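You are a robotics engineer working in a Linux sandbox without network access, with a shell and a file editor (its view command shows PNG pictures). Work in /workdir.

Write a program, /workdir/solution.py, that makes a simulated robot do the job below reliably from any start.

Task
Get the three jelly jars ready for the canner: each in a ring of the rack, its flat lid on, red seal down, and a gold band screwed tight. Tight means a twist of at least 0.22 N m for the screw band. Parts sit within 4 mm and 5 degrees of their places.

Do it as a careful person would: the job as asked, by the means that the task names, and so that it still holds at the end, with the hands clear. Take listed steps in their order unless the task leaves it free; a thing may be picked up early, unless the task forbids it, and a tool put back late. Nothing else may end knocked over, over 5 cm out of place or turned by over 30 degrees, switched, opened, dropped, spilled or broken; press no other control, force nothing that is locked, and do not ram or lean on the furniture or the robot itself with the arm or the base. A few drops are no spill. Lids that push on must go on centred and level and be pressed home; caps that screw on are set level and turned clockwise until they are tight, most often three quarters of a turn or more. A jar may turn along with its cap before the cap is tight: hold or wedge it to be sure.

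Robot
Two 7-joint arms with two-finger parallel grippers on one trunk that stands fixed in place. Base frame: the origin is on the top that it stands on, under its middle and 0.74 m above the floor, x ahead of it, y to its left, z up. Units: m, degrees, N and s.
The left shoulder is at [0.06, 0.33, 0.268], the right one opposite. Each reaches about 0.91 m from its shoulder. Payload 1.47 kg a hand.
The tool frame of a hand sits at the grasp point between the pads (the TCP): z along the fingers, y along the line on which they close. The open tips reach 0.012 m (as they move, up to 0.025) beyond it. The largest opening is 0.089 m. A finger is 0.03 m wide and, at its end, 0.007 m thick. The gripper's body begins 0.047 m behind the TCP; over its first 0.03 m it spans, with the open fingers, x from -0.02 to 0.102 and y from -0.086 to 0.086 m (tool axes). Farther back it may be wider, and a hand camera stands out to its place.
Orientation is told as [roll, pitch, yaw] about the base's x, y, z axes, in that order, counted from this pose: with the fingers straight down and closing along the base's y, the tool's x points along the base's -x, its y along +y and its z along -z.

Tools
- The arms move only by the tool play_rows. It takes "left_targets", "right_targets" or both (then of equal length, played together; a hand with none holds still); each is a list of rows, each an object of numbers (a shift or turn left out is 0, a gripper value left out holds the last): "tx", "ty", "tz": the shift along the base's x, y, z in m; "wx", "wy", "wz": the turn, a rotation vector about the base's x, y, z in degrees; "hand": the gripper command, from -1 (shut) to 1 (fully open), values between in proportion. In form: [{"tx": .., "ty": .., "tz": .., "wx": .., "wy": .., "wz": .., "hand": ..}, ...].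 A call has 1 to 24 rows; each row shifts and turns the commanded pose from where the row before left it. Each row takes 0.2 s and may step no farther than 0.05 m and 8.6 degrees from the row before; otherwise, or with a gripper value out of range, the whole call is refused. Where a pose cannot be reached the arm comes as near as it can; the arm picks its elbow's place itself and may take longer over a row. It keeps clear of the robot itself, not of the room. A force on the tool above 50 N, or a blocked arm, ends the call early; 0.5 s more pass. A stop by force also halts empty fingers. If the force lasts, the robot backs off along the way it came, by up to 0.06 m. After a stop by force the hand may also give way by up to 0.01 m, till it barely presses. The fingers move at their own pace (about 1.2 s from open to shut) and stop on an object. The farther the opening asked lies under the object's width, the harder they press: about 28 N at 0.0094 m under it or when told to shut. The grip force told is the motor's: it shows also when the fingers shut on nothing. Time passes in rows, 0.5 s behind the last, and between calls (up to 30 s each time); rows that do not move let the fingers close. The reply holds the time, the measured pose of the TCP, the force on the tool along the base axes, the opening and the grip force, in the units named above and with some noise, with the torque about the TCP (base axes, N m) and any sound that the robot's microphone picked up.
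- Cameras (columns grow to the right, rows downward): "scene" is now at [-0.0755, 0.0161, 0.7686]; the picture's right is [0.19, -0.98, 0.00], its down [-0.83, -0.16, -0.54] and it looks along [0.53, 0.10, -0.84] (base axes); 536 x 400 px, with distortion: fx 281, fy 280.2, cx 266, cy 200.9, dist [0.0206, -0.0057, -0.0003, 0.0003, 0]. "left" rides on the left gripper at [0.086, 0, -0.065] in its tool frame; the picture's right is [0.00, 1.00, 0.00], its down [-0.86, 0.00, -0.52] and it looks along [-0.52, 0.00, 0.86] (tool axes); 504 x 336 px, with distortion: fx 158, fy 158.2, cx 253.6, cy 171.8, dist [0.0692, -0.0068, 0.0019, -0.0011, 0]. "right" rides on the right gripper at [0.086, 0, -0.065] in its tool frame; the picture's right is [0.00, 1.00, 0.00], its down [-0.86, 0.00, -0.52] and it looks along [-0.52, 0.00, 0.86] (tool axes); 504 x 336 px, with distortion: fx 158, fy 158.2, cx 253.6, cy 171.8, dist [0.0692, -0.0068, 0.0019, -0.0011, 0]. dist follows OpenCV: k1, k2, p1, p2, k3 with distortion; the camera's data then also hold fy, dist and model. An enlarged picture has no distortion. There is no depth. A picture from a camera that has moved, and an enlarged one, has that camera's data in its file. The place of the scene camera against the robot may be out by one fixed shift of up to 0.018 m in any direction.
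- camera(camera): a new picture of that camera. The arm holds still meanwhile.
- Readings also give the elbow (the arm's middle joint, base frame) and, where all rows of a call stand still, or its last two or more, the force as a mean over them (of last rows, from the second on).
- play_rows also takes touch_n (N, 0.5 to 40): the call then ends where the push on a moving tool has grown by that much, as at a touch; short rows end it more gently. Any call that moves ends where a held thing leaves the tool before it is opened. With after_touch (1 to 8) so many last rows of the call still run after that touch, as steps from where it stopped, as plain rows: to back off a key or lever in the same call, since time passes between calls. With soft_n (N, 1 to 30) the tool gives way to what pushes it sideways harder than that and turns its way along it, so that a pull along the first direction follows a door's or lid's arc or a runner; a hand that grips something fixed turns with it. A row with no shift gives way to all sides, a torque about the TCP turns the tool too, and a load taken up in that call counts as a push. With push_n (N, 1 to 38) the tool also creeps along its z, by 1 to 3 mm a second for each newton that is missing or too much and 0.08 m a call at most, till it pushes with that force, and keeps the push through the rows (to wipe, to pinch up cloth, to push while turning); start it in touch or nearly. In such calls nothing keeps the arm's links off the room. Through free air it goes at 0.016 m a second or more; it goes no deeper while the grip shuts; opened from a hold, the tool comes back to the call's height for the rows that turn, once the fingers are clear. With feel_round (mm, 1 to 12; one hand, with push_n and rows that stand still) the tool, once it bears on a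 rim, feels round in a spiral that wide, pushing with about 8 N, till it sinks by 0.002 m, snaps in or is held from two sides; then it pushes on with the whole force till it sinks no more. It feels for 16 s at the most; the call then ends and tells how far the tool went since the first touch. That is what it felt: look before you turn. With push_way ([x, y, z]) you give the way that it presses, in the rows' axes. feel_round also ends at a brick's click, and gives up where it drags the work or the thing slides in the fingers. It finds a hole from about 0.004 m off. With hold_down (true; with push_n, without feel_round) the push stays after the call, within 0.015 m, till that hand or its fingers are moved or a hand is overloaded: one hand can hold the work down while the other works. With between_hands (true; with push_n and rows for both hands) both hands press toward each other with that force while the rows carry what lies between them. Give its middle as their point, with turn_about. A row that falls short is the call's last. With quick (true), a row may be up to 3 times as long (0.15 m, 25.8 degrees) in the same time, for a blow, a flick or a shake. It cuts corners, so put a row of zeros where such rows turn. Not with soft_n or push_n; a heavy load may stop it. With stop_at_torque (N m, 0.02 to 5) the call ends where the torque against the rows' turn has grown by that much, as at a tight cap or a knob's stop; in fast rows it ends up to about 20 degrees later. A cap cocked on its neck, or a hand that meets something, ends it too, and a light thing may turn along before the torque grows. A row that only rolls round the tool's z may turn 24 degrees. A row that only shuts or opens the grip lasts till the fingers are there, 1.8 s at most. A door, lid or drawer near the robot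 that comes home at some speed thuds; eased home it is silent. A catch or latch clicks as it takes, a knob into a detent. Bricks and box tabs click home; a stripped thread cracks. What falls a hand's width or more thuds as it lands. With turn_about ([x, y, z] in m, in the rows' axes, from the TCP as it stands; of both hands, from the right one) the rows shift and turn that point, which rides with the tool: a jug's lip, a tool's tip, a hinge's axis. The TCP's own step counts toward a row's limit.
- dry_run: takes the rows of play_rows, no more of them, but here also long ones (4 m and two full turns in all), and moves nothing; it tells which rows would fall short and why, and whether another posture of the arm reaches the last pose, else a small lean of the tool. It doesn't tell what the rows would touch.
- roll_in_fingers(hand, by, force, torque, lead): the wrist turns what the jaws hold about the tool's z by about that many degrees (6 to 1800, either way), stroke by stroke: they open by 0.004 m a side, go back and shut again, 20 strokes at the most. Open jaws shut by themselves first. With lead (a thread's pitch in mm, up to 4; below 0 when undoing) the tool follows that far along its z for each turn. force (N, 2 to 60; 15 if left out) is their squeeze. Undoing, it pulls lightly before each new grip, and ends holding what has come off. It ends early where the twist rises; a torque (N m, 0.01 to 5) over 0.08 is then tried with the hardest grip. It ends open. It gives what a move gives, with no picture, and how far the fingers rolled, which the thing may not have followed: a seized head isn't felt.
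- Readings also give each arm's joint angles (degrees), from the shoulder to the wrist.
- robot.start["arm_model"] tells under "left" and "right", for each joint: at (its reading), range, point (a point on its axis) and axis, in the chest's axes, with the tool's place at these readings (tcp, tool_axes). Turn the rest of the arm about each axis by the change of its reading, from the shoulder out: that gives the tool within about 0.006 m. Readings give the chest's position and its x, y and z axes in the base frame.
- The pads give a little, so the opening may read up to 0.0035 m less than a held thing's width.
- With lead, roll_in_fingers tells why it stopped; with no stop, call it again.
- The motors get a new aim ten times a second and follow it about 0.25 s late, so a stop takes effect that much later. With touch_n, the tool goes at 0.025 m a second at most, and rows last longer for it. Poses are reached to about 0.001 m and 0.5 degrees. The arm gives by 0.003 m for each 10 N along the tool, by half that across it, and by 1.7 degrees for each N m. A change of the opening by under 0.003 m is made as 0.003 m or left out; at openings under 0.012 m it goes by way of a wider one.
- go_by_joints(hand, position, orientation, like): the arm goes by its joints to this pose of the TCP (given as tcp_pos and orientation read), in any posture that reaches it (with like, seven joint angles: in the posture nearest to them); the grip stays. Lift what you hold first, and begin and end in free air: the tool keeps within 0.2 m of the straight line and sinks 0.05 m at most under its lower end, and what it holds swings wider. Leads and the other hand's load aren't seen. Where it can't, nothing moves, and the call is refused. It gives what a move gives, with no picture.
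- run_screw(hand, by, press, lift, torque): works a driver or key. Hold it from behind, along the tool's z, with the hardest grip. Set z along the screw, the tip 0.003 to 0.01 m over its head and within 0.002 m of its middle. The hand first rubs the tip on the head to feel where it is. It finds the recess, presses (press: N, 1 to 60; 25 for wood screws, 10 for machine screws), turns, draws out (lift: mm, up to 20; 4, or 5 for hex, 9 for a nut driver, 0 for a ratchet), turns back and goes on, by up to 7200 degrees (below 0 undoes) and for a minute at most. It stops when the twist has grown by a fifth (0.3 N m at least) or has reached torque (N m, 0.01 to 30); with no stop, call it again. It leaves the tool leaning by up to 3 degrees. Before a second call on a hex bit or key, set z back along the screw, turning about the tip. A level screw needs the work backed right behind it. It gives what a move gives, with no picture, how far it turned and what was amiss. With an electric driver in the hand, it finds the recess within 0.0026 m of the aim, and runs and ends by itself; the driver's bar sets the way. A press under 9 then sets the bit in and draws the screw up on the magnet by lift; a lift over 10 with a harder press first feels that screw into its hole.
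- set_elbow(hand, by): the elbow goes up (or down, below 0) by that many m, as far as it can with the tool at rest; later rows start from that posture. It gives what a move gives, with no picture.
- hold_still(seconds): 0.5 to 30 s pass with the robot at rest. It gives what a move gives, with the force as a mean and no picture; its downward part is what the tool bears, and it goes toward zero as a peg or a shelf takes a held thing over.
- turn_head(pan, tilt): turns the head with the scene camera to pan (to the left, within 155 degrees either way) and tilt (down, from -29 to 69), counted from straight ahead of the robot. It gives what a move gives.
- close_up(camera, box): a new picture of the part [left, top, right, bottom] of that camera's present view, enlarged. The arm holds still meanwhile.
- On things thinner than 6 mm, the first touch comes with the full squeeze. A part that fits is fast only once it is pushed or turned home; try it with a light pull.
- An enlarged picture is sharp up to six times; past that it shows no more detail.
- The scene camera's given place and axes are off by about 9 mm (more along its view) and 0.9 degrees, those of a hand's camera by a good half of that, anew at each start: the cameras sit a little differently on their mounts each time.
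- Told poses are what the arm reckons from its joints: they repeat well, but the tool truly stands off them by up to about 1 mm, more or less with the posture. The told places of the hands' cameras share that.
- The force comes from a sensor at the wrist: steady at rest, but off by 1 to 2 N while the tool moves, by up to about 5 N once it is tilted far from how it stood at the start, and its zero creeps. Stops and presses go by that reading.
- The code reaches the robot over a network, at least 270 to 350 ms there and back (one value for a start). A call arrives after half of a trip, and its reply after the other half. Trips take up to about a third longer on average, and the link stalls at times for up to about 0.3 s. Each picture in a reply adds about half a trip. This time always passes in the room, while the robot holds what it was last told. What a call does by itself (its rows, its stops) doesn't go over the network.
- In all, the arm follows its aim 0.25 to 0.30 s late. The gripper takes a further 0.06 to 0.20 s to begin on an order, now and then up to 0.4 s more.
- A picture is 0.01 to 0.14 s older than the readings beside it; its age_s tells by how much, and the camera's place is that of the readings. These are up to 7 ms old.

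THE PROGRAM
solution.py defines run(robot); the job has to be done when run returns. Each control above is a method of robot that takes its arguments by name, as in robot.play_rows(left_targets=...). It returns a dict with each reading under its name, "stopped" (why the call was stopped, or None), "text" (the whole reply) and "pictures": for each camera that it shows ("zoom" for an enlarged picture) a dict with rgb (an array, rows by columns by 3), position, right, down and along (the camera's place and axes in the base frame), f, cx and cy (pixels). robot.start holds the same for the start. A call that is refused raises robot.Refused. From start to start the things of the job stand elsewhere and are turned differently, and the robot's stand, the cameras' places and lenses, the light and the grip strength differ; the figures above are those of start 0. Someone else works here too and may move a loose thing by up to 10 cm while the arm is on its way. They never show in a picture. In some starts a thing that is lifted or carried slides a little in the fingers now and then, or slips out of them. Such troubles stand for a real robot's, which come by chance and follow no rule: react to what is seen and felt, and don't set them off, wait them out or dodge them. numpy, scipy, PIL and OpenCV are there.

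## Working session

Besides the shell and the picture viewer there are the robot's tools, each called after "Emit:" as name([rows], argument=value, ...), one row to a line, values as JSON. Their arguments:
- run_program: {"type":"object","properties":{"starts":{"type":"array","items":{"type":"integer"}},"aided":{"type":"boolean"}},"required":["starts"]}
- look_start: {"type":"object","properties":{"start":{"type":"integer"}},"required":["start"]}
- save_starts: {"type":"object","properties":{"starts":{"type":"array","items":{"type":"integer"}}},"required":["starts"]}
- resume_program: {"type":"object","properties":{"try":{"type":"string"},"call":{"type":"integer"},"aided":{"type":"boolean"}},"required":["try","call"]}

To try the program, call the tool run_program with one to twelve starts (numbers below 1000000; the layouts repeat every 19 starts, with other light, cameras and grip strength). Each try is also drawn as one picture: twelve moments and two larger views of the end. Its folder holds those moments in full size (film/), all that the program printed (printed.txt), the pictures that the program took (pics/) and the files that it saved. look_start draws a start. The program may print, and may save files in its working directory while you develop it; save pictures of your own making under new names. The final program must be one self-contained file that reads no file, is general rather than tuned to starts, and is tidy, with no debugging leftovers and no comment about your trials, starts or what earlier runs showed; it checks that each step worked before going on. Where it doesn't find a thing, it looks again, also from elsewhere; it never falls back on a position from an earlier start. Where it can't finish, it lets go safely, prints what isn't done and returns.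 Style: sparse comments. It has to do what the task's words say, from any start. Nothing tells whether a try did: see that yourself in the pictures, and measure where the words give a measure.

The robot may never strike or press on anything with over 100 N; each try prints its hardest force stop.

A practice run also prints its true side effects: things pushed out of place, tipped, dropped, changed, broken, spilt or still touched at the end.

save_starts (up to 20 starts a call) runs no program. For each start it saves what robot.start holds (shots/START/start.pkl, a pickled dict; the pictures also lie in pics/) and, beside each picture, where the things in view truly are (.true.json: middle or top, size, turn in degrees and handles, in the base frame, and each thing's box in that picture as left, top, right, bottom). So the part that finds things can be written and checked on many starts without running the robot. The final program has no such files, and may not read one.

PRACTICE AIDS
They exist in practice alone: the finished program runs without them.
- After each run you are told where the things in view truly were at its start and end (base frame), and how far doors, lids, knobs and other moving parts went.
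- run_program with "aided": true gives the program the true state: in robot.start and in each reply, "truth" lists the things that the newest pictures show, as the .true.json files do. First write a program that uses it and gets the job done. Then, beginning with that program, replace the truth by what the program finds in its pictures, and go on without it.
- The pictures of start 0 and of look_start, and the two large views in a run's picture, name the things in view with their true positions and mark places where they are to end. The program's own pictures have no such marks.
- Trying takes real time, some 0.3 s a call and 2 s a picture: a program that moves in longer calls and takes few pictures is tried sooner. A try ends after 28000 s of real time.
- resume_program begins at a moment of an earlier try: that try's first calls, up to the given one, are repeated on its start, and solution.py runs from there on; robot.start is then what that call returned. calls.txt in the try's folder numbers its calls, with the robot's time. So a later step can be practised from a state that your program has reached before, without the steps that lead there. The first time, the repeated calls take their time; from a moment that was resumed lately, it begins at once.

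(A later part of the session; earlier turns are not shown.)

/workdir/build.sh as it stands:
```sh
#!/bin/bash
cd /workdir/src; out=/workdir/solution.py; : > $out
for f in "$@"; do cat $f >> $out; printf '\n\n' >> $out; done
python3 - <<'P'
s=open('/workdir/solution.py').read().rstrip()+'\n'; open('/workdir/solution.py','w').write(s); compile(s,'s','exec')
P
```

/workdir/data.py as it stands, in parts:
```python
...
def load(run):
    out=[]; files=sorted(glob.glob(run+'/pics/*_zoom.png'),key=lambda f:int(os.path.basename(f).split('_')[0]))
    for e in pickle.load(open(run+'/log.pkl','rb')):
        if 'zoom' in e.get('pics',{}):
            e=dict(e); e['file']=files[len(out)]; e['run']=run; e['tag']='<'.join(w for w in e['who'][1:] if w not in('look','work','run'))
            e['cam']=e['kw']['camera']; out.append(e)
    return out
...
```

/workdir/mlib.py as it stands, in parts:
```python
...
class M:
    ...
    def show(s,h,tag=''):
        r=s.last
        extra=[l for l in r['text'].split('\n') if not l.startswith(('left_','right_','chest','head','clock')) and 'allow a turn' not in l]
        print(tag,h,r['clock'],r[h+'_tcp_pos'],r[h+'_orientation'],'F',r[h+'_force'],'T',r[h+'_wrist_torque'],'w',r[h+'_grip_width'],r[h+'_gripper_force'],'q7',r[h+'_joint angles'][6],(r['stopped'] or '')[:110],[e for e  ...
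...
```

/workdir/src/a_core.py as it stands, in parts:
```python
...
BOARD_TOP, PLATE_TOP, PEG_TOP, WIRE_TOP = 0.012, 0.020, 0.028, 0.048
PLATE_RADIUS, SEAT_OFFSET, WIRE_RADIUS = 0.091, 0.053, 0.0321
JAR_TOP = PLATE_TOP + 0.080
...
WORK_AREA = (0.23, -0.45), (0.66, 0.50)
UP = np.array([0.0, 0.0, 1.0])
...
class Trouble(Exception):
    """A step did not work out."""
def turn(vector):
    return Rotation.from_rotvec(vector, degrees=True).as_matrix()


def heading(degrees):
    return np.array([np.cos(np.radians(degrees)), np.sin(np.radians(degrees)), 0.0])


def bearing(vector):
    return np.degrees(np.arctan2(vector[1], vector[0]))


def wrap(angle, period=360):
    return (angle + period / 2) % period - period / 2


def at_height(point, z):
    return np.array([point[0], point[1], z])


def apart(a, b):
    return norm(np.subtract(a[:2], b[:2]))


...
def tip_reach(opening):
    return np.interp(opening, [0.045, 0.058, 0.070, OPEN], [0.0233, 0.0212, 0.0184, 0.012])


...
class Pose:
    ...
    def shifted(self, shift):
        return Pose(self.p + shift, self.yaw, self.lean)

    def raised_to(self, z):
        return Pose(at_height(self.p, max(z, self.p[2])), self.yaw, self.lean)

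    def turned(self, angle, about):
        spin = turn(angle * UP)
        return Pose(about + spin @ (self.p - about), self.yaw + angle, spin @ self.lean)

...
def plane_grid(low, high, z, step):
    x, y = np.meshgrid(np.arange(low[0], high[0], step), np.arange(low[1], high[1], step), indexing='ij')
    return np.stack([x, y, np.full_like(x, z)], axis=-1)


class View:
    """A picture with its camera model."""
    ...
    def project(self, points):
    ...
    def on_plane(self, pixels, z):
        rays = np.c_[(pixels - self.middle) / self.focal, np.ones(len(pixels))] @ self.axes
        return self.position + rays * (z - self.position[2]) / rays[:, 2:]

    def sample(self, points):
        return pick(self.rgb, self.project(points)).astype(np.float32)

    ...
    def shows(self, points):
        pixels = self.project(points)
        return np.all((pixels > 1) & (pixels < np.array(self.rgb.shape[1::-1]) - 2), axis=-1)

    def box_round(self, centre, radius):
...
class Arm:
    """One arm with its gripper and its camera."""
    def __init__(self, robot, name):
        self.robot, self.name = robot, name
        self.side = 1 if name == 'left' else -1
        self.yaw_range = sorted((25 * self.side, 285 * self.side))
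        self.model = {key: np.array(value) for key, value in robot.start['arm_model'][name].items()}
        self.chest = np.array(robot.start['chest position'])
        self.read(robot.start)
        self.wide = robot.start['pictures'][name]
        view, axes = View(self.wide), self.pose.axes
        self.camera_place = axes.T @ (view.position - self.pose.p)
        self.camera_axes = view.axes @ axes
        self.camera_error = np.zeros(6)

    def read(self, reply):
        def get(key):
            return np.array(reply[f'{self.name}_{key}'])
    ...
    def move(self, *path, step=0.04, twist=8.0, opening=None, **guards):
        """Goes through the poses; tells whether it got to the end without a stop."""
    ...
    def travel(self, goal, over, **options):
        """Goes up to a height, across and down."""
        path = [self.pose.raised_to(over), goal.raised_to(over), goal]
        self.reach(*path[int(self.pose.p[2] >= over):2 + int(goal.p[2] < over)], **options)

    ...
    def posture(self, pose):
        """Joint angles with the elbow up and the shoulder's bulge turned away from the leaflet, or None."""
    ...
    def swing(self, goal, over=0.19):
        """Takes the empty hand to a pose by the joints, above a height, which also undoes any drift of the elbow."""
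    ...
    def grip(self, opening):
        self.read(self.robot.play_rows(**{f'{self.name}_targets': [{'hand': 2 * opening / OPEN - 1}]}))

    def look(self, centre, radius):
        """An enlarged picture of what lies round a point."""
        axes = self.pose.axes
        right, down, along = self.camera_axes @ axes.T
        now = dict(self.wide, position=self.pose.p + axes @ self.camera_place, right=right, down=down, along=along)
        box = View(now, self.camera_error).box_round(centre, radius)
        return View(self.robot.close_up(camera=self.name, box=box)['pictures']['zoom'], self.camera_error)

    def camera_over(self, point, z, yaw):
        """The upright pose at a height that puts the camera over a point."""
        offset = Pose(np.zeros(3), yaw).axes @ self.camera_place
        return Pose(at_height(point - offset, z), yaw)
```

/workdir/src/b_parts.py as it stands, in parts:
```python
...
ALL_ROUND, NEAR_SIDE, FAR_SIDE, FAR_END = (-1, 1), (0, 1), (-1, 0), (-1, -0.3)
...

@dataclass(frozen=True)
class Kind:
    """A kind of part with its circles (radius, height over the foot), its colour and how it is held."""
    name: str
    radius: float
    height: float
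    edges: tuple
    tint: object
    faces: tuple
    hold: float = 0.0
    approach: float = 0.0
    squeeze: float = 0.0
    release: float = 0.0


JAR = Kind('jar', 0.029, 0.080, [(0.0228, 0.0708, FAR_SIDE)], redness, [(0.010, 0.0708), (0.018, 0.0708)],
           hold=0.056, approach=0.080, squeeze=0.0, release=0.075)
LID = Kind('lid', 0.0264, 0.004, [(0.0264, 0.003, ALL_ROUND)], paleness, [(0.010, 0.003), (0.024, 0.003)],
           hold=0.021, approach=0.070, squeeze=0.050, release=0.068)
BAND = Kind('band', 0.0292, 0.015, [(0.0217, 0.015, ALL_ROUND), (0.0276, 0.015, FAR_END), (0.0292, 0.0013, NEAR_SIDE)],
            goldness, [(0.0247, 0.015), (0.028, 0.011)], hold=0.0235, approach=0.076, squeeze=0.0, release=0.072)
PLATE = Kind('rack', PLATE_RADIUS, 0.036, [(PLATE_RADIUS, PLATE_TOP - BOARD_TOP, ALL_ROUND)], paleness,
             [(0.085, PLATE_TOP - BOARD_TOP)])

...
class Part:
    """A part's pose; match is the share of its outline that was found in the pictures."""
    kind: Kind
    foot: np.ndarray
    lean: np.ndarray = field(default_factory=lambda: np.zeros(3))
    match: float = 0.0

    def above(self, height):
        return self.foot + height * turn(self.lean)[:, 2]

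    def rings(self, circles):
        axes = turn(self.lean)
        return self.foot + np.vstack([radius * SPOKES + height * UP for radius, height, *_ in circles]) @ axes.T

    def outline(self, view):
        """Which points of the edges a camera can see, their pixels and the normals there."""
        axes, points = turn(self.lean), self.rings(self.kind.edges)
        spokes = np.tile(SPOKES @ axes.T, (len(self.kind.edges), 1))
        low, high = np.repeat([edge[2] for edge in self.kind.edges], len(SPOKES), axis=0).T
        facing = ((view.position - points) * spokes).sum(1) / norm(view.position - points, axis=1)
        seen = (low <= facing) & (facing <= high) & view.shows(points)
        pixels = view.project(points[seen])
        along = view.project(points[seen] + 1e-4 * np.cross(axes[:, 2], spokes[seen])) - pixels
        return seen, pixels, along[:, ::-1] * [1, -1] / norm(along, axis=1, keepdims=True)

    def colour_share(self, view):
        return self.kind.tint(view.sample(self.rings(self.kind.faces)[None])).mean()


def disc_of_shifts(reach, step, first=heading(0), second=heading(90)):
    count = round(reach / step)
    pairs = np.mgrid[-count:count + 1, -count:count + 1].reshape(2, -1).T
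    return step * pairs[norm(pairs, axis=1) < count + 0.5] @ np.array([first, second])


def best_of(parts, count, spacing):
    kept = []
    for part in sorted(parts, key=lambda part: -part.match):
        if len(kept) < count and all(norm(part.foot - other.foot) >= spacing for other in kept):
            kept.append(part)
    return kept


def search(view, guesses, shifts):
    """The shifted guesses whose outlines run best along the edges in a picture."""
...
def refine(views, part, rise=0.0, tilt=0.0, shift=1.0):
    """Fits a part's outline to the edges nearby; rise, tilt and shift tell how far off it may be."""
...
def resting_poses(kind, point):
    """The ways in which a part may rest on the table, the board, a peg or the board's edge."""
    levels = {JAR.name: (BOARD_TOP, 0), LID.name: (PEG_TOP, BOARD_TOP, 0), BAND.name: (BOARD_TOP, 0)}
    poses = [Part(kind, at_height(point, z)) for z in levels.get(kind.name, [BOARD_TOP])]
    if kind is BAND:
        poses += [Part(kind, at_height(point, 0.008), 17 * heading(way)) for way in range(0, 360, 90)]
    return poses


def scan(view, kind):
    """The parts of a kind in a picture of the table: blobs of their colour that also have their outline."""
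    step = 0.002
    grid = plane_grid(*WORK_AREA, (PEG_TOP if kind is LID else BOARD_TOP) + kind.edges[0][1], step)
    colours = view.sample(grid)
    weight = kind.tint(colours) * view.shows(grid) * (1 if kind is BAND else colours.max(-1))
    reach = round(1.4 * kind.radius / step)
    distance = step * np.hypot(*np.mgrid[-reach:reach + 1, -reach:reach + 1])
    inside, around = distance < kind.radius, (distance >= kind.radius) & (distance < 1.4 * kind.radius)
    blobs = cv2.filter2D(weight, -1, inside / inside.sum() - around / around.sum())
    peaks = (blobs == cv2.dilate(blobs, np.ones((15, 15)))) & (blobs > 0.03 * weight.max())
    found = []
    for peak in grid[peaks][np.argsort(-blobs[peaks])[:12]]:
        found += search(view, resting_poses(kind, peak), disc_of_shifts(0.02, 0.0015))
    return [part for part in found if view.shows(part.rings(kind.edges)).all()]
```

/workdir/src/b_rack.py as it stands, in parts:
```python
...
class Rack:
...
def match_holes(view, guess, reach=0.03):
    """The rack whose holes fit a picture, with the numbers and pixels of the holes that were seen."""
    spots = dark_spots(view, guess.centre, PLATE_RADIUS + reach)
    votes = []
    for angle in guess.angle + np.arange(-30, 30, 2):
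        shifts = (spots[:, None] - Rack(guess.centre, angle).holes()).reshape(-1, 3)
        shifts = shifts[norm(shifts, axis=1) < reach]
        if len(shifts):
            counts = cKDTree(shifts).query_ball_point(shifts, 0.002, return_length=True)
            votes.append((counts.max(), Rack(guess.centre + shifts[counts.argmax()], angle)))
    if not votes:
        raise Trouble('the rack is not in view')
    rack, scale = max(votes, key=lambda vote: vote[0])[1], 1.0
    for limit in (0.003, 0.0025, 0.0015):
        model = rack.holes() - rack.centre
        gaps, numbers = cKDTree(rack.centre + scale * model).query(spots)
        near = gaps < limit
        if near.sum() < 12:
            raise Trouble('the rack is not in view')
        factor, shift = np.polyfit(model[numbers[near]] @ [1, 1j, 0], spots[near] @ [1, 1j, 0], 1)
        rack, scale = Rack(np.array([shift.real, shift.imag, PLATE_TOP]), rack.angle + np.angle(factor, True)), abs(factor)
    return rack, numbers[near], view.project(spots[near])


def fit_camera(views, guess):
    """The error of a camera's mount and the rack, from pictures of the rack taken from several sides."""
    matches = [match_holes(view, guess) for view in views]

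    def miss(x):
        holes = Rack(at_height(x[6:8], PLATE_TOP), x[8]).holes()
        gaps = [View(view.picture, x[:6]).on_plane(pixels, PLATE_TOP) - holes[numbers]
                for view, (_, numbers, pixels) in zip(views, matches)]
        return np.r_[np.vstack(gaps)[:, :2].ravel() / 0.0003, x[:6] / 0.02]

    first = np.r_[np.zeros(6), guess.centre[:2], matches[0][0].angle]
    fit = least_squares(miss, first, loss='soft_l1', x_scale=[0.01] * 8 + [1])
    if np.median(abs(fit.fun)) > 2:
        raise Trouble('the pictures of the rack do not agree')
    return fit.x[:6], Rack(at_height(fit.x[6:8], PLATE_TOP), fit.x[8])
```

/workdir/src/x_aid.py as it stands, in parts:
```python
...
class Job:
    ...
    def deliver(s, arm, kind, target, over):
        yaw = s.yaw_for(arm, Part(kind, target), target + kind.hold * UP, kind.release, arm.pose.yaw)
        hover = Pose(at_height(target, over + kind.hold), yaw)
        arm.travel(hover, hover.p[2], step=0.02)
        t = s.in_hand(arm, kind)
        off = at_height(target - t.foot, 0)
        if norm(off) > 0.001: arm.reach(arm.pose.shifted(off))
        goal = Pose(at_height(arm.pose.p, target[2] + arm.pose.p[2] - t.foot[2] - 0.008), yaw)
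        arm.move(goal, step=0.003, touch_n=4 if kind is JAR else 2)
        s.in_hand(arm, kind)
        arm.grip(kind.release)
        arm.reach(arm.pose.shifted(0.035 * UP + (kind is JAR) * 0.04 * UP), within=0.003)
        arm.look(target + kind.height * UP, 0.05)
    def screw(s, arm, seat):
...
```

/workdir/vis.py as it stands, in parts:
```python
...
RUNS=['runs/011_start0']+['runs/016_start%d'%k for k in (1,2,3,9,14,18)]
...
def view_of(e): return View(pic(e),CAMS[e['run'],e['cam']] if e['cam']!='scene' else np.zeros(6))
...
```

```bash
cd /workdir && python3 - <<'E'
s=open('/workdir/src/b_parts.py').read()
s=s.replace('''    faces: tuple
    hold''','''    faces: tuple
    least_tint: float
    hold''')
s=s.replace("[(0.010, 0.0708), (0.018, 0.0708)],\n","[(0.010, 0.0708), (0.018, 0.0708)], 0.4,\n")
s=s.replace("[(0.010, 0.003), (0.024, 0.003)],\n","[(0.010, 0.003), (0.024, 0.003)], 0.8,\n")
s=s.replace("(0.028, 0.011)], hold","(0.028, 0.011)], 0.15,\n            hold")
s=s.replace("[(0.085, PLATE_TOP - BOARD_TOP)])","[(0.085, PLATE_TOP - BOARD_TOP)], 0.5)\nWIRE = Kind('ring', WIRE_RADIUS, 0.0, [(WIRE_RADIUS + side, 0.0, ALL_ROUND) for side in (-0.0013, 0.0013)], paleness, [], 0.0)")
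s=s.replace('''    def colour_share(self, view):
        return self.kind.tint(view.sample(self.rings(self.kind.faces)[None])).mean()
''','''    def is_in(self, view, least_match):
        colours = view.sample(self.rings(self.kind.faces)[None])
        return self.match > least_match and self.kind.tint(colours).mean() > self.kind.least_tint
''')
s=s.replace("    return [part for part in found if view.shows(part.rings(kind.edges)).all()]","    return [part for part in found if view.shows(part.rings(kind.edges)).all() and part.is_in(view, 0.64)]")
open('/workdir/src/b_parts.py','w').write(s)

s=open('/workdir/src/b_rack.py').read()
a=s.index('def fit_camera')
s=s[:a]+'''def fit_camera(views, guess, rack_known=False):
    """The error of a camera's mount and the place of the rack, from pictures of the rack."""
    matches = [match_holes(view, guess) for view in views]

    def rack_of(x):
        return guess if rack_known else Rack(guess.centre + [x[6], x[7], 0], guess.angle + np.degrees(x[8]))

    def miss(x):
        holes = rack_of(x).holes()
        gaps = [View(view.picture, x[:6]).on_plane(pixels, PLATE_TOP) - holes[numbers]
                for view, (_, numbers, pixels) in zip(views, matches)]
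        return np.r_[np.vstack(gaps)[:, :2].ravel() / 0.0003, x[:6] / 0.01, x[6:]]

    fit = least_squares(miss, np.zeros(9), loss='soft_l1', x_scale=0.01)
    if np.median(abs(fit.fun)) > 2:
        raise Trouble('the pictures of the rack do not agree')
    return fit.x[:6], rack_of(fit.x)


def face_the_rings(view, rack):
    """The holes repeat every 60 degrees; this picks the turn at which the seats lie in the wire rings."""
    def rings_seen(option):
        rings = [Part(WIRE, at_height(option.seat(number), WIRE_TOP - 0.0015)) for number in range(3)]
        return sum(search(view, [ring], disc_of_shifts(0.003, 0.001))[0].match for ring in rings)
    return max((rack, Rack(rack.centre, rack.angle + 60)), key=rings_seen)


@dataclass
class Board:
    centre: np.ndarray
    sides: np.ndarray
    half: np.ndarray

    def outside(self, points):
        """How far points lie beyond the board's edge; negative on the board."""
        return (abs((points[..., :2] - self.centre) @ self.sides.T) - self.half).max(-1)


def find_board(view, rack):
    """The slate round the rack, with its frame."""
    step, frame = 0.002, 0.008
    grid = plane_grid(*WORK_AREA, BOARD_TOP, step)
    colours = cv2.GaussianBlur(view.sample(grid), (0, 0), 0.7) + 1
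    round_rack = abs(norm(grid - rack.centre, axis=-1) - PLATE_RADIUS - 0.018) < 0.008
    ratio = colours / np.median(colours[round_rack], axis=0)
    slate = (np.ptp(ratio, axis=-1) < 0.22 * ratio.mean(-1)) & (ratio.mean(-1) > 0.55) & (ratio.mean(-1) < 1.45)
    slate = cv2.morphologyEx(slate.astype(np.uint8), cv2.MORPH_OPEN, np.ones((7, 7)))
    labels = cv2.connectedComponents(slate)[1]
    kept = np.flatnonzero(np.bincount(labels[round_rack])[1:] > 20) + 1
    if not len(kept):
        raise Trouble('the board is not in view')
    centre, size, angle = cv2.minAreaRect(grid[np.isin(labels, kept)][:, :2].astype(np.float32))
    return Board(np.array(centre), np.array([heading(angle)[:2], heading(angle + 90)[:2]]), np.array(size) / 2 + frame)
'''
open('/workdir/src/b_rack.py','w').write(s)
E
cat > src/d_job.py <<'E'
CRUISE = 0.16
LID_FOOT, LOOSE_BAND_FOOT, SEATED_BAND_FOOT = JAR_TOP - 0.002, JAR_TOP - 0.0065, JAR_TOP - 0.0115
FOOT_IN_RACK = {JAR: PLATE_TOP, LID: LID_FOOT, BAND: LOOSE_BAND_FOOT}
STACK = [None, JAR, LID, BAND]
TIGHT = 0.32


def hand_outline(opening):
    """Points on the fingers, the gripper's body and its camera, in the tool frame."""
    tip, half = tip_reach(opening), opening / 2
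    finger = [(x, y, z) for x in (-0.015, 0, 0.015)
              for y, z in ((half, tip), (half + 0.007, tip), (half + 0.014, tip - 0.012), (half + 0.016, -0.02))]
    side = finger + [(0, 0.08, -0.04), (-0.03, 0.052, -0.045), (0.03, 0.052, -0.045),
                     (0.075, 0.015, -0.06), (0.11, 0.015, -0.06), (-0.058, 0.018, -0.075)]
    return np.vstack([side, np.multiply(side, (1, -1, 1))])


def off_path(point, start, end):
    way = (end - start)[:2]
    return apart(point, start + np.clip((point - start)[:2] @ way / (way @ way + 1e-12), 0, 1) * (end - start))


@dataclass
class Seat:
    """A ring of the rack with what is known of the jar in it."""
    number: int
    done: Kind = None
    axis: np.ndarray = None
    lid_offset: np.ndarray = field(default_factory=lambda: np.zeros(3))
    tight: bool = False

    def has(self, kind):
        return STACK.index(self.done) >= STACK.index(kind)


class Job:
    def __init__(self, robot):
        self.robot = robot
        self.arms = self.left, self.right = Arm(robot, 'left'), Arm(robot, 'right')
        self.scene_error = np.zeros(6)
        self.rack = self.board = None
        self.seats = [Seat(number) for number in range(3)]
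        self.loose, self.pegs = [], []

    # Looking

    def scene(self, centre, radius):
        box = View(self.robot.start['pictures']['scene'], self.scene_error).box_round(centre, radius)
        return View(self.robot.close_up(camera='scene', box=box)['pictures']['zoom'], self.scene_error)

    def park(self):
        for arm in sorted(self.arms, key=lambda arm: -arm.pose.p[2]):
            aside = Pose(np.array([0.38, 0.40 * arm.side, 0.26]), 90 * arm.side)
            if norm(arm.pose.p - aside.p) > 0.01:
                arm.swing(aside)

    def find_rack(self):
        self.park()
        middle = at_height(np.mean(WORK_AREA, axis=0), BOARD_TOP)
        for shift in (0, 0.2, -0.2):
            for plate in best_of(scan(self.scene(middle + shift * heading(90), 0.24), PLATE), 1, 0):
                view = self.scene(plate.foot, 0.12)
                guess = Rack(at_height(plate.foot, PLATE_TOP), self.rack.angle if self.rack else 0)
                rack = face_the_rings(view, match_holes(view, guess)[0])
                self.rack = Rack(rack.centre, guess.angle + wrap(rack.angle - guess.angle, 120))
                return view
        raise Trouble('the rack is not in view')

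    def get_bearings(self):
        """Finds the rack and the board, and trues up all three cameras on the rack's holes."""
        first_view = self.find_rack()
        for arm in self.arms:
            views = []
            for yaw, ahead, aside in ((50, 0.02, 0.03), (120, 0.0, -0.03), (190, 0.045, -0.02), (260, 0.03, 0.02)):
                yaw *= arm.side
                place = self.rack.centre + ahead * heading(yaw) + aside * arm.side * heading(yaw + 90)
                arm.swing(Pose(at_height(place, 0.19), yaw))
                views.append(arm.look(self.rack.centre, 0.125))
            arm.camera_error, self.rack = fit_camera(views, self.rack)
            self.park()
        self.scene_error = fit_camera([self.scene(self.rack.centre, 0.12)], self.rack, rack_known=True)[0]
        self.board = find_board(self.scene(at_height(np.mean(WORK_AREA, axis=0), 0), 0.36), self.rack)

    def place_of(self, seat):
        return self.rack.seat(seat.number)

    def loose_parts(self, view):
        """The parts in a picture of the table, less those that belong to the jars in the rack."""
        def on_a_jar(part):
            pixel = view.project(part.above(part.kind.edges[0][1])[None])
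            sighted = view.on_plane(pixel, JAR_TOP - 0.009 * (part.kind is JAR))[0]
            return any(seat.done and apart(sighted, self.place_of(seat)) < 0.02 for seat in self.seats)
        return [part for kind in STACK[1:] for part in scan(view, kind) if not on_a_jar(part)]

    def note_loose(self, parts):
        self.loose = [part for kind in STACK[1:] for part in best_of([p for p in parts if p.kind is kind], 3, 0.04)]
        self.pegs = self.pegs or [part.foot for part in self.loose if part.kind is LID]

    def survey(self):
        self.park()
        (near, right), (far, left) = WORK_AREA
        centres = [np.array([(near + far) / 2, y, BOARD_TOP]) for y in np.linspace(right + 0.2, left - 0.2, 3)]
        self.note_loose([part for centre in centres for part in self.loose_parts(self.scene(centre, 0.22))])

    def look_around(self, kind):
        """Searches the table with the hands' cameras until a loose part of a kind turns up."""
        for ahead, aside, yaw in ((0.0, 0.0, 120), (0.1, 0.05, 180), (0.03, 0.25, 150), (-0.08, 0.1, 120)):
            for arm in self.arms:
                spot = self.rack.centre + [ahead, aside * arm.side, 0]
                arm.swing(arm.camera_over(spot, 0.24, yaw * arm.side).shifted(0.05 * heading(yaw * arm.side + 180)))
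                self.note_loose(self.loose + self.loose_parts(arm.look(spot, 0.17)))
                self.park()
                if any(part.kind is kind for part in self.loose):
                    return

    def locate(self, view, guesses, reach, earlier=(), rise=0.003, tilt=3.0):
        """The best fit near some guesses, or None."""
        fits = [refine([*earlier, view], part, rise, 0 if part.kind is JAR else tilt)
                for part in search(view, guesses, disc_of_shifts(reach, 0.001))]
        return max((fit for fit in fits if fit.is_in(view, 0.6)), key=lambda fit: fit.match, default=None)

    def inspect(self, arm, seat):
        """The topmost part at a seat, or None, as seen from straight above and at a slant."""
        place = self.place_of(seat)
        inward = bearing(self.rack.centre - place)
        yaw = min((inward + 180 * k for k in range(-3, 4)), key=lambda yaw: abs(yaw - 155 * arm.side))
        poses = [arm.camera_over(place, 0.19, yaw).shifted(0.015 * heading(yaw + 180)), Pose(at_height(place, CRUISE), yaw)]
        arm.swing(poses[0])
        above = arm.look(at_height(place, JAR_TOP), 0.05)
        tops = [self.locate(above, [Part(kind, at_height(place, z))], 0.012)
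                for kind, z in ((BAND, SEATED_BAND_FOOT + 0.002), (LID, LID_FOOT), (JAR, PLATE_TOP))]
        top = next(filter(None, tops), None)
        if top is None:
            return None
        arm.reach(poses[1], within=0.005)
        return self.locate(arm.look(at_height(place, JAR_TOP), 0.05), [top], 0.003, [above], rise=0.01, tilt=10)

    def in_hand(self, arm, kind):
        """Where a part lies in the fingers. A band shows all of its pose; the others show how far they slid down."""
        axes = arm.pose.axes
        guess = Part(kind, arm.pose.p + kind.hold * axes[:, 2], arm.pose.lean)
        view = arm.look(guess.above(kind.edges[0][1]), 0.05)
        if kind is BAND:
            guesses = [Part(kind, guess.foot, guess.lean + tip * axes[:, 1]) for tip in (0, -12, 12)]
            shifts, freedom = disc_of_shifts(0.008, 0.0008, axes[:, 0], axes[:, 2]), dict(tilt=10)
        else:
            guesses, shifts, freedom = [guess], np.outer(np.arange(-0.003, 0.015, 0.0005), axes[:, 2]), dict(shift=0.0002)
        fits = [refine([view], part, rise=0.01, **freedom) for part in search(view, guesses, shifts)]
        return max((fit for fit in fits if fit.match > 0.55), key=lambda fit: fit.match, default=guess)

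    # Planning

    def clearance(self, points, target):
        """How far points of a hand stay from everything but the thing at the target; height counts double."""
        things = [(part.foot, part.kind.radius, part.foot[2] + part.kind.height) for part in self.loose]
        things += [(peg, 0.012, PEG_TOP) for peg in self.pegs]
        things += [(self.place_of(seat), WIRE_RADIUS, JAR_TOP + 0.01) for seat in self.seats if seat.done]
        things = [thing for thing in things if apart(thing[0], target) > 0.02]
        things += [(self.place_of(seat), WIRE_RADIUS + 0.004, WIRE_TOP) for seat in self.seats]
        if apart(target, self.rack.centre) > PLATE_RADIUS:
            things.append((self.rack.centre, PLATE_RADIUS, PLATE_TOP))
        gaps = [np.maximum(norm(points[:, :2] - centre[:2], axis=1) - radius, 2 * (points[:, 2] - top)).min()
                for centre, radius, top in things]
        if points[:, 2].min() < BOARD_TOP - 0.002:
            gaps.append(np.maximum(self.board.outside(points), 2 * (points[:, 2] - BOARD_TOP)).min())
        # The leaflet leans back from just behind the board's near edge.
        leaflet = self.board.centre[0] - abs(self.board.sides[:, 0]) @ self.board.half - 0.012
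        return min(*gaps, (points[:, 0] - leaflet + 0.73 * points[:, 2]).min())

    def pose_for(self, arm, part, opening, like):
        """The upright pose that holds a part with the most room round the hand."""
        place = part.above(part.kind.height / 2) + (part.kind.hold - part.kind.height / 2) * UP
        yaws = np.arange(arm.yaw_range[0], arm.yaw_range[1] + 1, 5.0)
        if norm(part.lean) > 7:
            place[2] = max(place[2] - 0.003, BOARD_TOP + part.kind.hold)
            yaws = yaws[abs(wrap(yaws + 90 - bearing(part.lean), 180)) < 8]

        def room(pose):
            gap = self.clearance(place + hand_outline(opening) @ pose.axes.T, place)
            return min(gap, 0.025) - 2e-5 * abs(pose.yaw - like)

        for pose in sorted((Pose(place, yaw) for yaw in yaws), key=room, reverse=True)[:12]:
            if arm.posture(pose) is not None and arm.posture(pose.raised_to(0.19)) is not None:
                return pose
        raise Trouble(f'a {part.kind.name} is out of reach')

    def free_spot(self, near):
        """A place on the board with room for a part and the fingers."""
        grid = plane_grid(*WORK_AREA, BOARD_TOP, 0.01).reshape(-1, 3)
        things = [(part.foot, part.kind.radius) for part in self.loose] + [(peg, 0.012) for peg in self.pegs]
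        gaps = [norm((grid - centre)[:, :2], axis=1) - radius for centre, radius in things + [(self.rack.centre, PLATE_RADIUS)]]
        room = np.min([*gaps, 0.015 - self.board.outside(grid), grid[:, 0] - self.board.centre[0] + 0.14], axis=0)
        return grid[np.argmax(np.minimum(room, 0.06) - 0.05 * norm(grid - near, axis=1))]

    def arm_for(self, place):
        return self.left if place[1] > self.rack.centre[1] - 0.02 else self.right

    def in_the_way(self, start, end):
        jars = [part.foot for part in self.loose if part.kind is JAR] + [self.place_of(s) for s in self.seats if s.done]
        return any(apart(jar, start) > 0.02 and off_path(jar, start, end) < min(0.07, apart(jar, start) - 0.001) for jar in jars)

    def next_pair(self, kind):
        """The seat to serve next and the loose part to take there. Jars go to the far rings first."""
        seats = [seat for seat in self.seats if not seat.has(kind)]
        parts = [part for part in self.loose if part.kind is kind]
        if not parts:
            return seats[0], None
        middle = np.mean([part.foot for part in parts], axis=0)
        seat = max(seats, key=lambda seat: apart(self.place_of(seat), middle))
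        place = self.place_of(seat)
        return seat, min(parts, key=lambda part: apart(part.foot, place) + (kind is JAR and self.in_the_way(part.foot, place)))

    # Handling

    def fetch(self, arm, part, guesses):
        """Looks at a part from two heights and closes the fingers on it. Tells where it lay."""
        kind, views = part.kind, []
        grasp = self.pose_for(arm, part, kind.approach, 150 * arm.side)
        self.loose = [other for other in self.loose if other is not part]
        arm.swing(grasp)
        for height, reach, freedom in ((CRUISE, 0.035, {}), (0, 0.004, dict(rise=0.01, tilt=20))):
            height = max(height, part.foot[2] + kind.height + 0.04)
            arm.reach(grasp.raised_to(height), opening=kind.approach, within=0.002)
            view = arm.look(part.above(kind.edges[0][1]), kind.radius + reach + 0.02)
            part = self.locate(view, guesses, reach, views, **freedom)
            if part is None:
                raise Trouble(f'a {kind.name} is no longer where it was seen')
            grasp, guesses, views = self.pose_for(arm, part, kind.approach, grasp.yaw), [part], [view]
        if abs(grasp.yaw - arm.pose.yaw) > 2 or apart(grasp.p, arm.pose.p) > 0.001:
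            arm.reach(grasp.raised_to(arm.pose.p[2]))
        if not arm.move(grasp, step=0.01, touch_n=4):
            if arm.pose.p[2] > grasp.p[2] + 0.003:
                raise Trouble(f'the fingers met something beside a {kind.name}')
            arm.reach(arm.pose.shifted(0.0015 * UP), within=0.002)
        arm.grip(kind.squeeze)
        if not self.holds(arm, kind):
            raise Trouble(f'the fingers missed a {kind.name}')
        return part

    @staticmethod
    def holds(arm, kind):
        return -0.0025 < arm.width - 2 * kind.radius < 0.002

    def carry(self, arm, kind, goal, over):
        """Takes the held part up to a height and over a goal, and tells where it is then."""
        pose = self.pose_for(arm, Part(kind, goal), kind.release, arm.pose.yaw)
        arm.travel(pose.raised_to(over + kind.hold), over + kind.hold, step=0.02)
        if not self.holds(arm, kind):
            raise Trouble(f'a {kind.name} slipped out of the fingers')
        return self.in_hand(arm, kind)

    @staticmethod
    def lower(arm, part, to):
        """Lowers the held part until it touches, a little past a height at most; tells how far above it that was."""
        hanging = arm.pose.p[2] - part.foot[2]
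        if arm.move(Pose(at_height(arm.pose.p, to + hanging - 0.008), arm.pose.yaw, arm.pose.lean),
                    step=0.003, touch_n=4 if part.kind is JAR else 2):
            raise Trouble(f'nothing took the weight of a {part.kind.name}')
        return arm.pose.p[2] - hanging - to

    @staticmethod
    def let_go(arm, kind):
        arm.grip(kind.release)
        arm.reach(arm.pose.raised_to(CRUISE), within=0.005)

    def set_down(self, arm, kind):
        """Puts the held part on a free place of the board."""
        spot = self.free_spot(arm.pose.p)
        crowded = self.in_the_way(arm.pose.p, spot) or apart(arm.pose.p, self.rack.centre) < PLATE_RADIUS + 0.03
        held = self.carry(arm, kind, spot, JAR_TOP + 0.014 if crowded else PEG_TOP + 0.025)
        self.lower(arm, held, BOARD_TOP)
        self.let_go(arm, kind)
        return Part(kind, spot)

    def deliver(self, arm, kind, goal):
        """Sets the held part in its place. It is let go only once it has sunk to where it belongs."""
        low_way = kind is JAR and not self.in_the_way(arm.pose.p, goal)
        held = self.carry(arm, kind, goal, WIRE_TOP + 0.019 if low_way else JAR_TOP + 0.014)
        allowed = {JAR: 0.012, LID: 0.007, BAND: 0.004}[kind]
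        for nudge in [np.zeros(3)] * 2 + [0.0015 * heading(angle) for angle in (0, 120, 240, 60, 180, 300)]:
            lean = arm.pose.lean - held.lean * (norm(held.lean) > 2)
            swung = turn(lean - arm.pose.lean) @ (held.foot - arm.pose.p)
            hover = Pose(at_height(goal + nudge - swung, arm.pose.p[2]), arm.pose.yaw, lean)
            if norm(hover.p - arm.pose.p) > 0.0008 or norm(lean - arm.pose.lean) > 1:
                arm.reach(hover)
            if self.lower(arm, Part(kind, arm.pose.p + swung), goal[2]) < allowed:
                return self.let_go(arm, kind)
            arm.reach(arm.pose.shifted(0.008 * UP), within=0.002)
            held = self.in_hand(arm, kind)
        raise Trouble(f'a {kind.name} does not go into its place')

    def recover(self):
        """Sets down whatever is still held and gets both hands clear."""
        for arm in self.arms:
            kind = next((kind for kind in STACK[1:] if kind is arm.carrying and self.holds(arm, kind)), None)
            if kind:
                self.set_down(arm, kind)
            arm.back_off()
        self.park()

    # The steps of the job

    def sits_right(self, seat, top):
        """Whether the topmost part at a seat is in its place; notes where the jar's axis is."""
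        if top.kind is JAR:
            seat.axis = at_height(top.foot, PLATE_TOP)
            return apart(top.foot, self.place_of(seat)) < 0.004 and abs(top.foot[2] - PLATE_TOP) < 0.005
        if top.kind is LID and seat.done is LID:
            seat.axis = at_height(top.foot - seat.lid_offset, PLATE_TOP)
        if top.kind is LID:
            seat.lid_offset = at_height(top.foot - seat.axis, 0)
            return norm(seat.lid_offset) < 0.002 and norm(top.lean) < 3 and top.foot[2] < LID_FOOT + 0.002
        return apart(top.foot, seat.axis) < 0.003 and norm(top.lean) < 5

    def check(self, arm, seat):
        """Looks at a seat and notes how far its jar has come. Tells what lies there askew, if anything."""
        top = self.inspect(arm, seat)
        if top is None and seat.done:
            raise Trouble('the top of a jar cannot be made out')
        if top is None or self.sits_right(seat, top):
            seat.done = top and top.kind
            return None
        seat.done = STACK[STACK.index(top.kind) - 1]
        return top

    def serve(self, kind):
        """Brings one part of a kind to its seat."""
        self.survey()
        if not any(part.kind is kind for part in self.loose):
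            self.look_around(kind)
        seat, part = self.next_pair(kind)
        arm = self.arm_for(part.foot if part else self.place_of(seat))
        askew = self.check(arm, seat)
        if seat.has(kind) or not seat.has(STACK[STACK.index(kind) - 1]):
            return
        if askew:
            part = self.fetch(arm, askew, [askew])
        elif part is None:
            raise Trouble(f'no loose {kind.name} can be found')
        else:
            part = self.fetch(arm, part, resting_poses(kind, part.foot))
        if kind is BAND and norm(part.lean) > 4:
            part = self.set_down(arm, kind)
            self.fetch(arm, part, [part])
        self.deliver(arm, kind, at_height(self.place_of(seat) if kind is JAR else seat.axis, FOOT_IN_RACK[kind]))
        self.check(arm, seat)
        if seat.done is BAND:
            self.run_down(arm, seat)

    def run_down(self, arm, seat):
        """Turns a band clockwise under a light push until it has sunk onto the lid."""
        low, high = arm.yaw_range
        for stroke in range(6):
            guess = Part(BAND, at_height(seat.axis, LOOSE_BAND_FOOT - 0.002))
            above = Pose(at_height(seat.axis, 0.15), high)
            arm.swing(above, over=0.165)
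            arm.reach(above, opening=BAND.release, within=0.002)
            band = self.locate(arm.look(guess.above(BAND.height), 0.05), [guess], 0.005, rise=0.005)
            if band is None or norm(band.lean) > 5:
                raise Trouble('a band does not lie level on its jar')
            seat.axis = at_height(band.foot, PLATE_TOP)
            if stroke >= 2 and band.foot[2] < SEATED_BAND_FOOT + 0.0015:
                return
            grasp = Pose(band.foot + BAND.hold * UP, high)
            if not arm.move(grasp.raised_to(0.14), grasp, step=0.01, touch_n=4):
                raise Trouble('the fingers met something beside a band')
            arm.grip(BAND.squeeze)
            for _ in range(3):
                arm.move(Pose(arm.pose.p, arm.pose.yaw - (high - low) / 3), twist=15, push_n=7)
            self.let_go(arm, BAND)
        raise Trouble('a band does not run down its thread')

    def tighten(self, seat):
        """One hand holds the jar from its side while the other, leaning away from it, turns the band tight."""
        self.park()
        outward = bearing(self.place_of(seat) - self.rack.centre)
        holder, turner = self.arms if 5 < outward < 165 else self.arms[::-1]
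        way = wrap(outward + np.clip(wrap(90 * holder.side - outward), -65, 65))
        across = heading(way + 90)

        def leaning(tips, yaw, lean):
            pose = Pose(tips, yaw, lean * across)
            return pose.shifted(-tip_reach(2 * JAR.radius) * pose.axes[:, 2])

        def close_in(arm, pose, opening):
            arm.swing(pose.shifted(-0.055 * pose.axes[:, 2]))
            arm.reach(pose.shifted(-0.05 * pose.axes[:, 2]), step=0.02, opening=opening)
            if not arm.move(pose, step=0.01, touch_n=4):
                raise Trouble('the fingers met something beside a jar')

        def twist():
            return turner.torque[2] + np.cross(turner.pose.p - seat.axis, turner.force)[2]

        close_in(holder, leaning(at_height(seat.axis, 0.063) - 0.003 * heading(way), way + 180 * holder.side, 55), 0.074)
        holder.grip(0)
        if not self.holds(holder, JAR):
            raise Trouble('the fingers missed a jar')
        first = leaning(at_height(seat.axis, JAR_TOP - 0.007), way + 180 * holder.side + 360 * turner.side, -30).turned(10, seat.axis)
        close_in(turner, first, 0.070)
        for _ in range(10):
            unloaded = twist()
            turner.grip(0)
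            peak = 0
            while self.holds(turner, BAND) and turner.pose.yaw > first.yaw - 20 and peak < TIGHT:
                if not turner.move(turner.pose.turned(-1.5, seat.axis)):
                    raise Trouble(f'the turning hand was stopped: {turner.stopped}')
                peak = max(peak, twist() - unloaded)
            turner.grip(0.070)
            seat.tight = peak > 0.85 * TIGHT
            if seat.tight:
                break
            turner.reach(first, within=0.002)
        for arm in (turner, holder):
            arm.back_off()

    def next_step(self):
        for kind in STACK[1:]:
            if not all(seat.has(kind) for seat in self.seats):
                return lambda: self.serve(kind)
        for seat in self.seats:
            if not seat.tight:
                return lambda: self.tighten(seat)

    def work(self):
        self.get_bearings()
        for _ in range(24):
            step = self.next_step()
            if step is None:
                break
            try:
                step()
            except Trouble as trouble:
                print(f'Trying again: {trouble}.')
                self.recover()
        self.park()


def run(robot):
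    job = Job(robot)
    try:
        job.work()
    except Trouble as trouble:
        print('TROUBLE', trouble)
    print([(seat.done and seat.done.name, seat.tight) for seat in job.seats])
E
python3 - <<'E'
s=open('/workdir/src/b_parts.py').read()
s=s.replace("@dataclass(frozen=True)\nclass Kind","@dataclass(eq=False)\nclass Kind")
s=s.replace("levels = {JAR.name: (BOARD_TOP, 0), LID.name: (PEG_TOP, BOARD_TOP, 0), BAND.name: (BOARD_TOP, 0)}","levels = {JAR: (BOARD_TOP, 0), LID: (PEG_TOP, BOARD_TOP, 0), BAND: (BOARD_TOP, 0), PLATE: (BOARD_TOP,)}").replace("levels.get(kind.name, [BOARD_TOP])","levels[kind]")
open('/workdir/src/b_parts.py','w').write(s)
s=open('/workdir/src/a_core.py').read()
s=s.replace('''        self.camera_error = np.zeros(6)
''','''        self.camera_error = np.zeros(6)
        self.carrying = None
''')
s=s.replace('''    def look(self''','''    def back_off(self):
        """Opens the fingers and draws them back along the tool until they are above everything."""
        if self.pose.p[2] < 0.15:
            self.grip(max(0.074, self.width))
            way = -self.pose.axes[:, 2]
            self.move(self.pose.shifted(way * (0.06 if way[2] < 0.95 else 0.16 - self.pose.p[2])), step=0.02)

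    def look(self''')
open('/workdir/src/a_core.py','w').write(s)
s=open('/workdir/src/d_job.py').read()
s=s.replace('''            raise Trouble(f'the fingers missed a {kind.name}')
        return part
''','''            raise Trouble(f'the fingers missed a {kind.name}')
        arm.carrying = kind
        return part
''')
s=s.replace('''        arm.grip(kind.release)
        arm.reach(arm.pose.raised_to(CRUISE)''','''        arm.grip(kind.release)
        arm.carrying = None
        arm.reach(arm.pose.raised_to(CRUISE)''')
s=s.replace('''            kind = next((kind for kind in STACK[1:] if kind is arm.carrying and self.holds(arm, kind)), None)
            if kind:
                self.set_down(arm, kind)
''','''            if arm.carrying and self.holds(arm, arm.carrying):
                self.set_down(arm, arm.carrying)
            arm.carrying = None
''')
s=s.replace("        first_view = self.find_rack()","        self.find_rack()").replace("                return view\n        raise Trouble('the rack is not in view')","                return\n        raise Trouble('the rack is not in view')")
open('/workdir/src/d_job.py','w').write(s)
E
cat > src/z_dbg.py <<'E'
import pickle as _pickle, sys as _sys, traceback as _tb
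def _fmt(v):
    if isinstance(v, Part): return f"<{v.kind.name} {(v.foot*1000).round(1).tolist()} lean{v.lean[:2].round(1).tolist()} m{v.match:.2f}>"
    if isinstance(v, Pose): return f"<pose {(v.p*1000).round(1).tolist()} yaw{v.yaw:.0f}>"
    if isinstance(v, (list, tuple)): return '[' + ' '.join(map(_fmt, v)) + ']'
    if isinstance(v, (Arm, Kind)): return v.name
    if isinstance(v, Seat): return f"seat{v.number}"
    if isinstance(v, np.ndarray): return str(v.round(4).tolist())
    if isinstance(v, float): return f"{v:.4f}"
    if isinstance(v, View): return 'view'
    return str(v)
class _Spy:
    def __init__(s, robot):
        s._r = robot; s.start = robot.start; s.Refused = robot.Refused; s.n = 0; s.log = []; s.truth = robot.start.get('truth', []); s.state = {}
        s.trace = open('trace.txt', 'w')
    def note(s, *a):
        print('   #', *a, file=s.trace, flush=True)
    def __getattr__(s, name):
        f = getattr(s._r, name)
        def call(**kw):
            who = []; fr = _sys._getframe(1)
            while fr and fr.f_code.co_name != 'work':
                if not fr.f_code.co_name.startswith(('_w', '<')): who.append(fr.f_code.co_name)
                fr = fr.f_back
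            r = f(**kw); s.n += 1
            s.truth = r.get('truth', s.truth)
            if 'left_tcp_pos' in r: s.state = {k: v for k, v in r.items() if k not in ('pictures', 'text', 'truth')}
            e = dict(n=s.n, name=name, who=who[:5], kw={k: v for k, v in kw.items() if 'targets' not in k}, state=s.state, truth=s.truth)
            for k, p in r.get('pictures', {}).items():
                e.setdefault('pics', {})[k] = {a: b for a, b in p.items() if a != 'rgb'}
            if 'camera' in kw and JOB: e['error'] = JOB[0].scene_error if kw['camera'] == 'scene' else getattr(JOB[0], kw['camera']).camera_error
            s.log.append(e)
            h = kw.get('hand') or ('left' if 'left_targets' in kw else 'right' if 'right_targets' in kw else None)
            line = f"{s.n} {name} {'<'.join(who[:4])} {e['kw'] if name not in ('go_by_joints', 'close_up') else ''}"
            if h:
                extra = [l for l in r['text'].split('\n') if not l.startswith(('left_', 'right_', 'chest', 'head', 'clock', 'stopped')) and 'allow a turn' not in l]
                line += f" t{r['clock']} {h[0]} {r[h+'_tcp_pos']} {r[h+'_orientation']} F{r[h+'_force']} T{r[h+'_wrist_torque']} w{r[h+'_grip_width']} g{r[h+'_gripper_force']} q{[round(v) for v in r[h+'_joint angles']]} {(r['stopped'] or '')[:90]} {extra or ''}"
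                near = [t for t in s.truth if t['name'] in ('jelly jar', 'flat lid', 'screw band') and apart(t['centre'], r[h+'_tcp_pos']) < 0.03]
                if near: line += '\n        ' + ' | '.join(f"{t['name'].split()[1]} {t['centre']} y{t['yaw']} t{t['tilt']}" for t in near)
            print(line, file=s.trace, flush=True)
            return r
        return call
JOB = []
def _watch(name, show=None):
    f = Job.__dict__[name]; static = isinstance(f, staticmethod); f = f.__func__ if static else f
    def _w(*a, **k):
        if not static and not JOB: JOB.append(a[0])
        try:
            r = f(*a, **k)
        except Trouble as e:
            SPY.note(name, 'TROUBLE', e); raise
        SPY.note(name, *[_fmt(v) for v in a[1 - static:] if isinstance(v, (Arm, Kind, Seat))], '->', _fmt(show(a[0]) if show else r))
        return r
    setattr(Job, name, staticmethod(_w) if static else _w)
for _n in ('park', 'locate', 'inspect', 'in_hand', 'pose_for', 'lower', 'check', 'sits_right', 'next_pair', 'fetch', 'deliver', 'set_down', 'run_down', 'tighten', 'recover', 'serve'):
    _watch(_n)
_watch('note_loose', lambda j: j.loose)
_watch('get_bearings', lambda j: [j.rack.centre, j.rack.angle, j.board.centre, j.board.half, j.scene_error, j.left.camera_error, j.right.camera_error])
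_run = run
def run(robot):
    global SPY
    SPY = _Spy(robot)
    try:
        _run(SPY)
    except Exception:
        _tb.print_exc(); print(_tb.format_exc()[-600:])
    finally:
        _pickle.dump(SPY.log, open('log.pkl', 'wb'))
E
./build.sh a_core.py b_parts.py b_rack.py d_job.py z_dbg.py && cat > t2.py <<'E'
from vis import *
for r in RUNS:
    D=load(r); S=[e for e in D if e['tag']=='survey']
    v=view_of(S[2]); g=Rack(np.array([0.4,0.025,0.02]),0)
    for e in D:
        if e['tag']=='': 
            v=view_of(e); rk=match_holes(v,g)[0]; print(r,face_the_rings(v,rk).angle%120,end=' '); break
    import json
    p=pickle.load(open('shots/%s/start.pkl'%r.split('start')[1],'rb'))['pictures']['scene']
    b=find_board(View(p),g); print(b.centre,b.half,b.sides[0])
E
python3 t2.py
```

```text
runs/011_start0 59.98251612893754 [0.4463 0.0154] [0.3387 0.1523] [0.0072 1.    ]
runs/016_start1 60.00516992965413 [0.448 0.022] [0.332 0.15 ] [0. 1.]
runs/016_start2 59.994270157658086 [0.4379 0.04  ] [0.1518 0.3373] [1.   0.01]
runs/016_start3 60.014287937577514 [0.4184 0.0099] [0.1439 0.326 ] [0.9999 0.015 ]
runs/016_start9 60.00429535305733 [0.4251 0.0392] [0.1459 0.3257] [1.     0.0072]
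runs/016_start14 59.99318148436525 [0.4376 0.0333] [0.1502 0.3318] [1.     0.0076]
runs/016_start18 59.99983384002263 [0.421 0.039] [0.323 0.145] [0. 1.]
```

Emit:
run_program(starts=[0,9], aided=true)

```text
start 0: the program ran to its end; ended at 781 s after 403 calls; force stops 0; side effects: none; picture: runs/017_start0/film.png
truly, at the start (base frame, m): jelly jar middle [0.537, -0.018, 0.052], turned -171.0 degrees; flat lid middle [0.485, 0.175, 0.03], turned 90.0 degrees; jelly jar middle [0.343, -0.17, 0.052], turned -164.0 degrees; flat lid middle [0.485, 0.243, 0.03], turned 90.0 degrees; jelly jar middle [0.497, -0.231, 0.052], turned 101.0 degrees; flat lid middle [0.485, 0.311, 0.03], turned 90.0 degrees; screw band middle [0.549, 0.097, 0.02], turned -7.0 degrees; screw band middle [0.385, 0.243, 0.02], turned 90.0 degrees; screw band middle [0.319, 0.348, 0.02], turned -133.0 degrees; canning rack middle [0.4, 0.025, 0.03], turned 90.0 degrees; leaflet middle [0.16, 0.028, 0.133], turned 90.0 degrees; parts board middle [0.43, 0.025, 0.014], turned 90.0 degrees
truly, at the end (base frame, m): jelly jar middle [0.43, 0.07, 0.06], turned 121.0 degrees; flat lid middle [0.43, -0.021, 0.1], turned 27.0 degrees; jelly jar middle [0.35, 0.026, 0.06], turned 128.0 degrees; flat lid middle [0.351, 0.025, 0.1], turned 87.0 degrees; jelly jar middle [0.43, -0.022, 0.06], turned -47.0 degrees; flat lid middle [0.43, 0.07, 0.1], turned -39.0 degrees; screw band middle [0.43, -0.022, 0.096], turned 161.0 degrees; screw band middle [0.35, 0.026, 0.096], turned -46.0 degrees; screw band middle [0.43, 0.07, 0.096], turned 150.0 degrees; canning rack middle [0.402, 0.024, 0.03], turned 90.0 degrees
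[('band', np.True_), ('band', np.True_), ('band', np.True_)]

start 9: the program ran to its end; ended at 752 s after 459 calls; force stops 0; side effects: none; picture: runs/017_start9/film.png
truly, at the start (base frame, m): jelly jar middle [0.301, -0.282, 0.052], turned 166.0 degrees; flat lid middle [0.485, 0.175, 0.03], turned 90.0 degrees; jelly jar middle [0.409, -0.284, 0.052], turned 76.0 degrees; flat lid middle [0.485, 0.243, 0.03], turned 90.0 degrees; jelly jar middle [0.514, -0.172, 0.052], turned -19.0 degrees; flat lid middle [0.485, 0.311, 0.03], turned 90.0 degrees; screw band middle [0.587, -0.073, 0.018], turned 109.0 degrees; screw band middle [0.363, 0.216, 0.02], turned -74.0 degrees; screw band middle [0.456, 0.397, 0.008], turned -90.0 degrees; parts board middle [0.43, 0.025, 0.014], turned 90.0 degrees; canning rack middle [0.4, 0.025, 0.03], turned 90.0 degrees; leaflet middle [0.163, 0.007, 0.133], turned 92.0 degrees
truly, at the end (base frame, m): jelly jar middle [0.348, 0.025, 0.06], turned 165.0 degrees; flat lid middle [0.485, 0.175, 0.03], turned 90.0 degrees; jelly jar middle [0.427, -0.022, 0.06], turned -4.0 degrees; flat lid middle [0.485, 0.243, 0.03], turned 90.0 degrees; jelly jar middle [0.427, 0.071, 0.06], turned -19.0 degrees; flat lid middle [0.485, 0.311, 0.03], turned 90.0 degrees; screw band middle [0.587, -0.073, 0.018], turned 109.0 degrees; screw band middle [0.363, 0.216, 0.02], turned -74.0 degrees; screw band middle [0.456, 0.397, 0.008], turned -90.0 degrees; canning rack middle [0.4, 0.025, 0.03], turned 90.0 degrees
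Trying again: a jar is no longer where it was seen.
Trying again: a jar is no longer where it was seen.
Trying again: a jar is no longer where it was seen.
Trying again: a jar is no longer where it was seen.
Trying again: a jar is no longer where it was seen.
Trying again: a jar is no longer where it was seen.
Trying again: a jar is no longer where it was seen.
Trying again: a jar is no longer where it was seen.
Trying again: a jar is no longer where it was seen.
Trying again: a jar is no longer where it was seen.
Trying again: a jar is no longer where it was seen.
Trying again: a jar is no longer where it was seen.
Trying again: a jar is no longer where it was seen.
Trying again: a jar is no longer where it was seen.
Trying again: a jar is no longer where it was seen.
Trying again: a jar is no longer where it was seen.
Trying again: a jar is no longer where it was seen.
Trying again: a jar is no longer where it was seen.
Trying again: a jar is no longer where it was seen.
Trying again: a jar is no longer where it was seen.
Trying again: a jar is no longer where it was seen.
[(None, False), ('jar', False), ('jar', False)]
```

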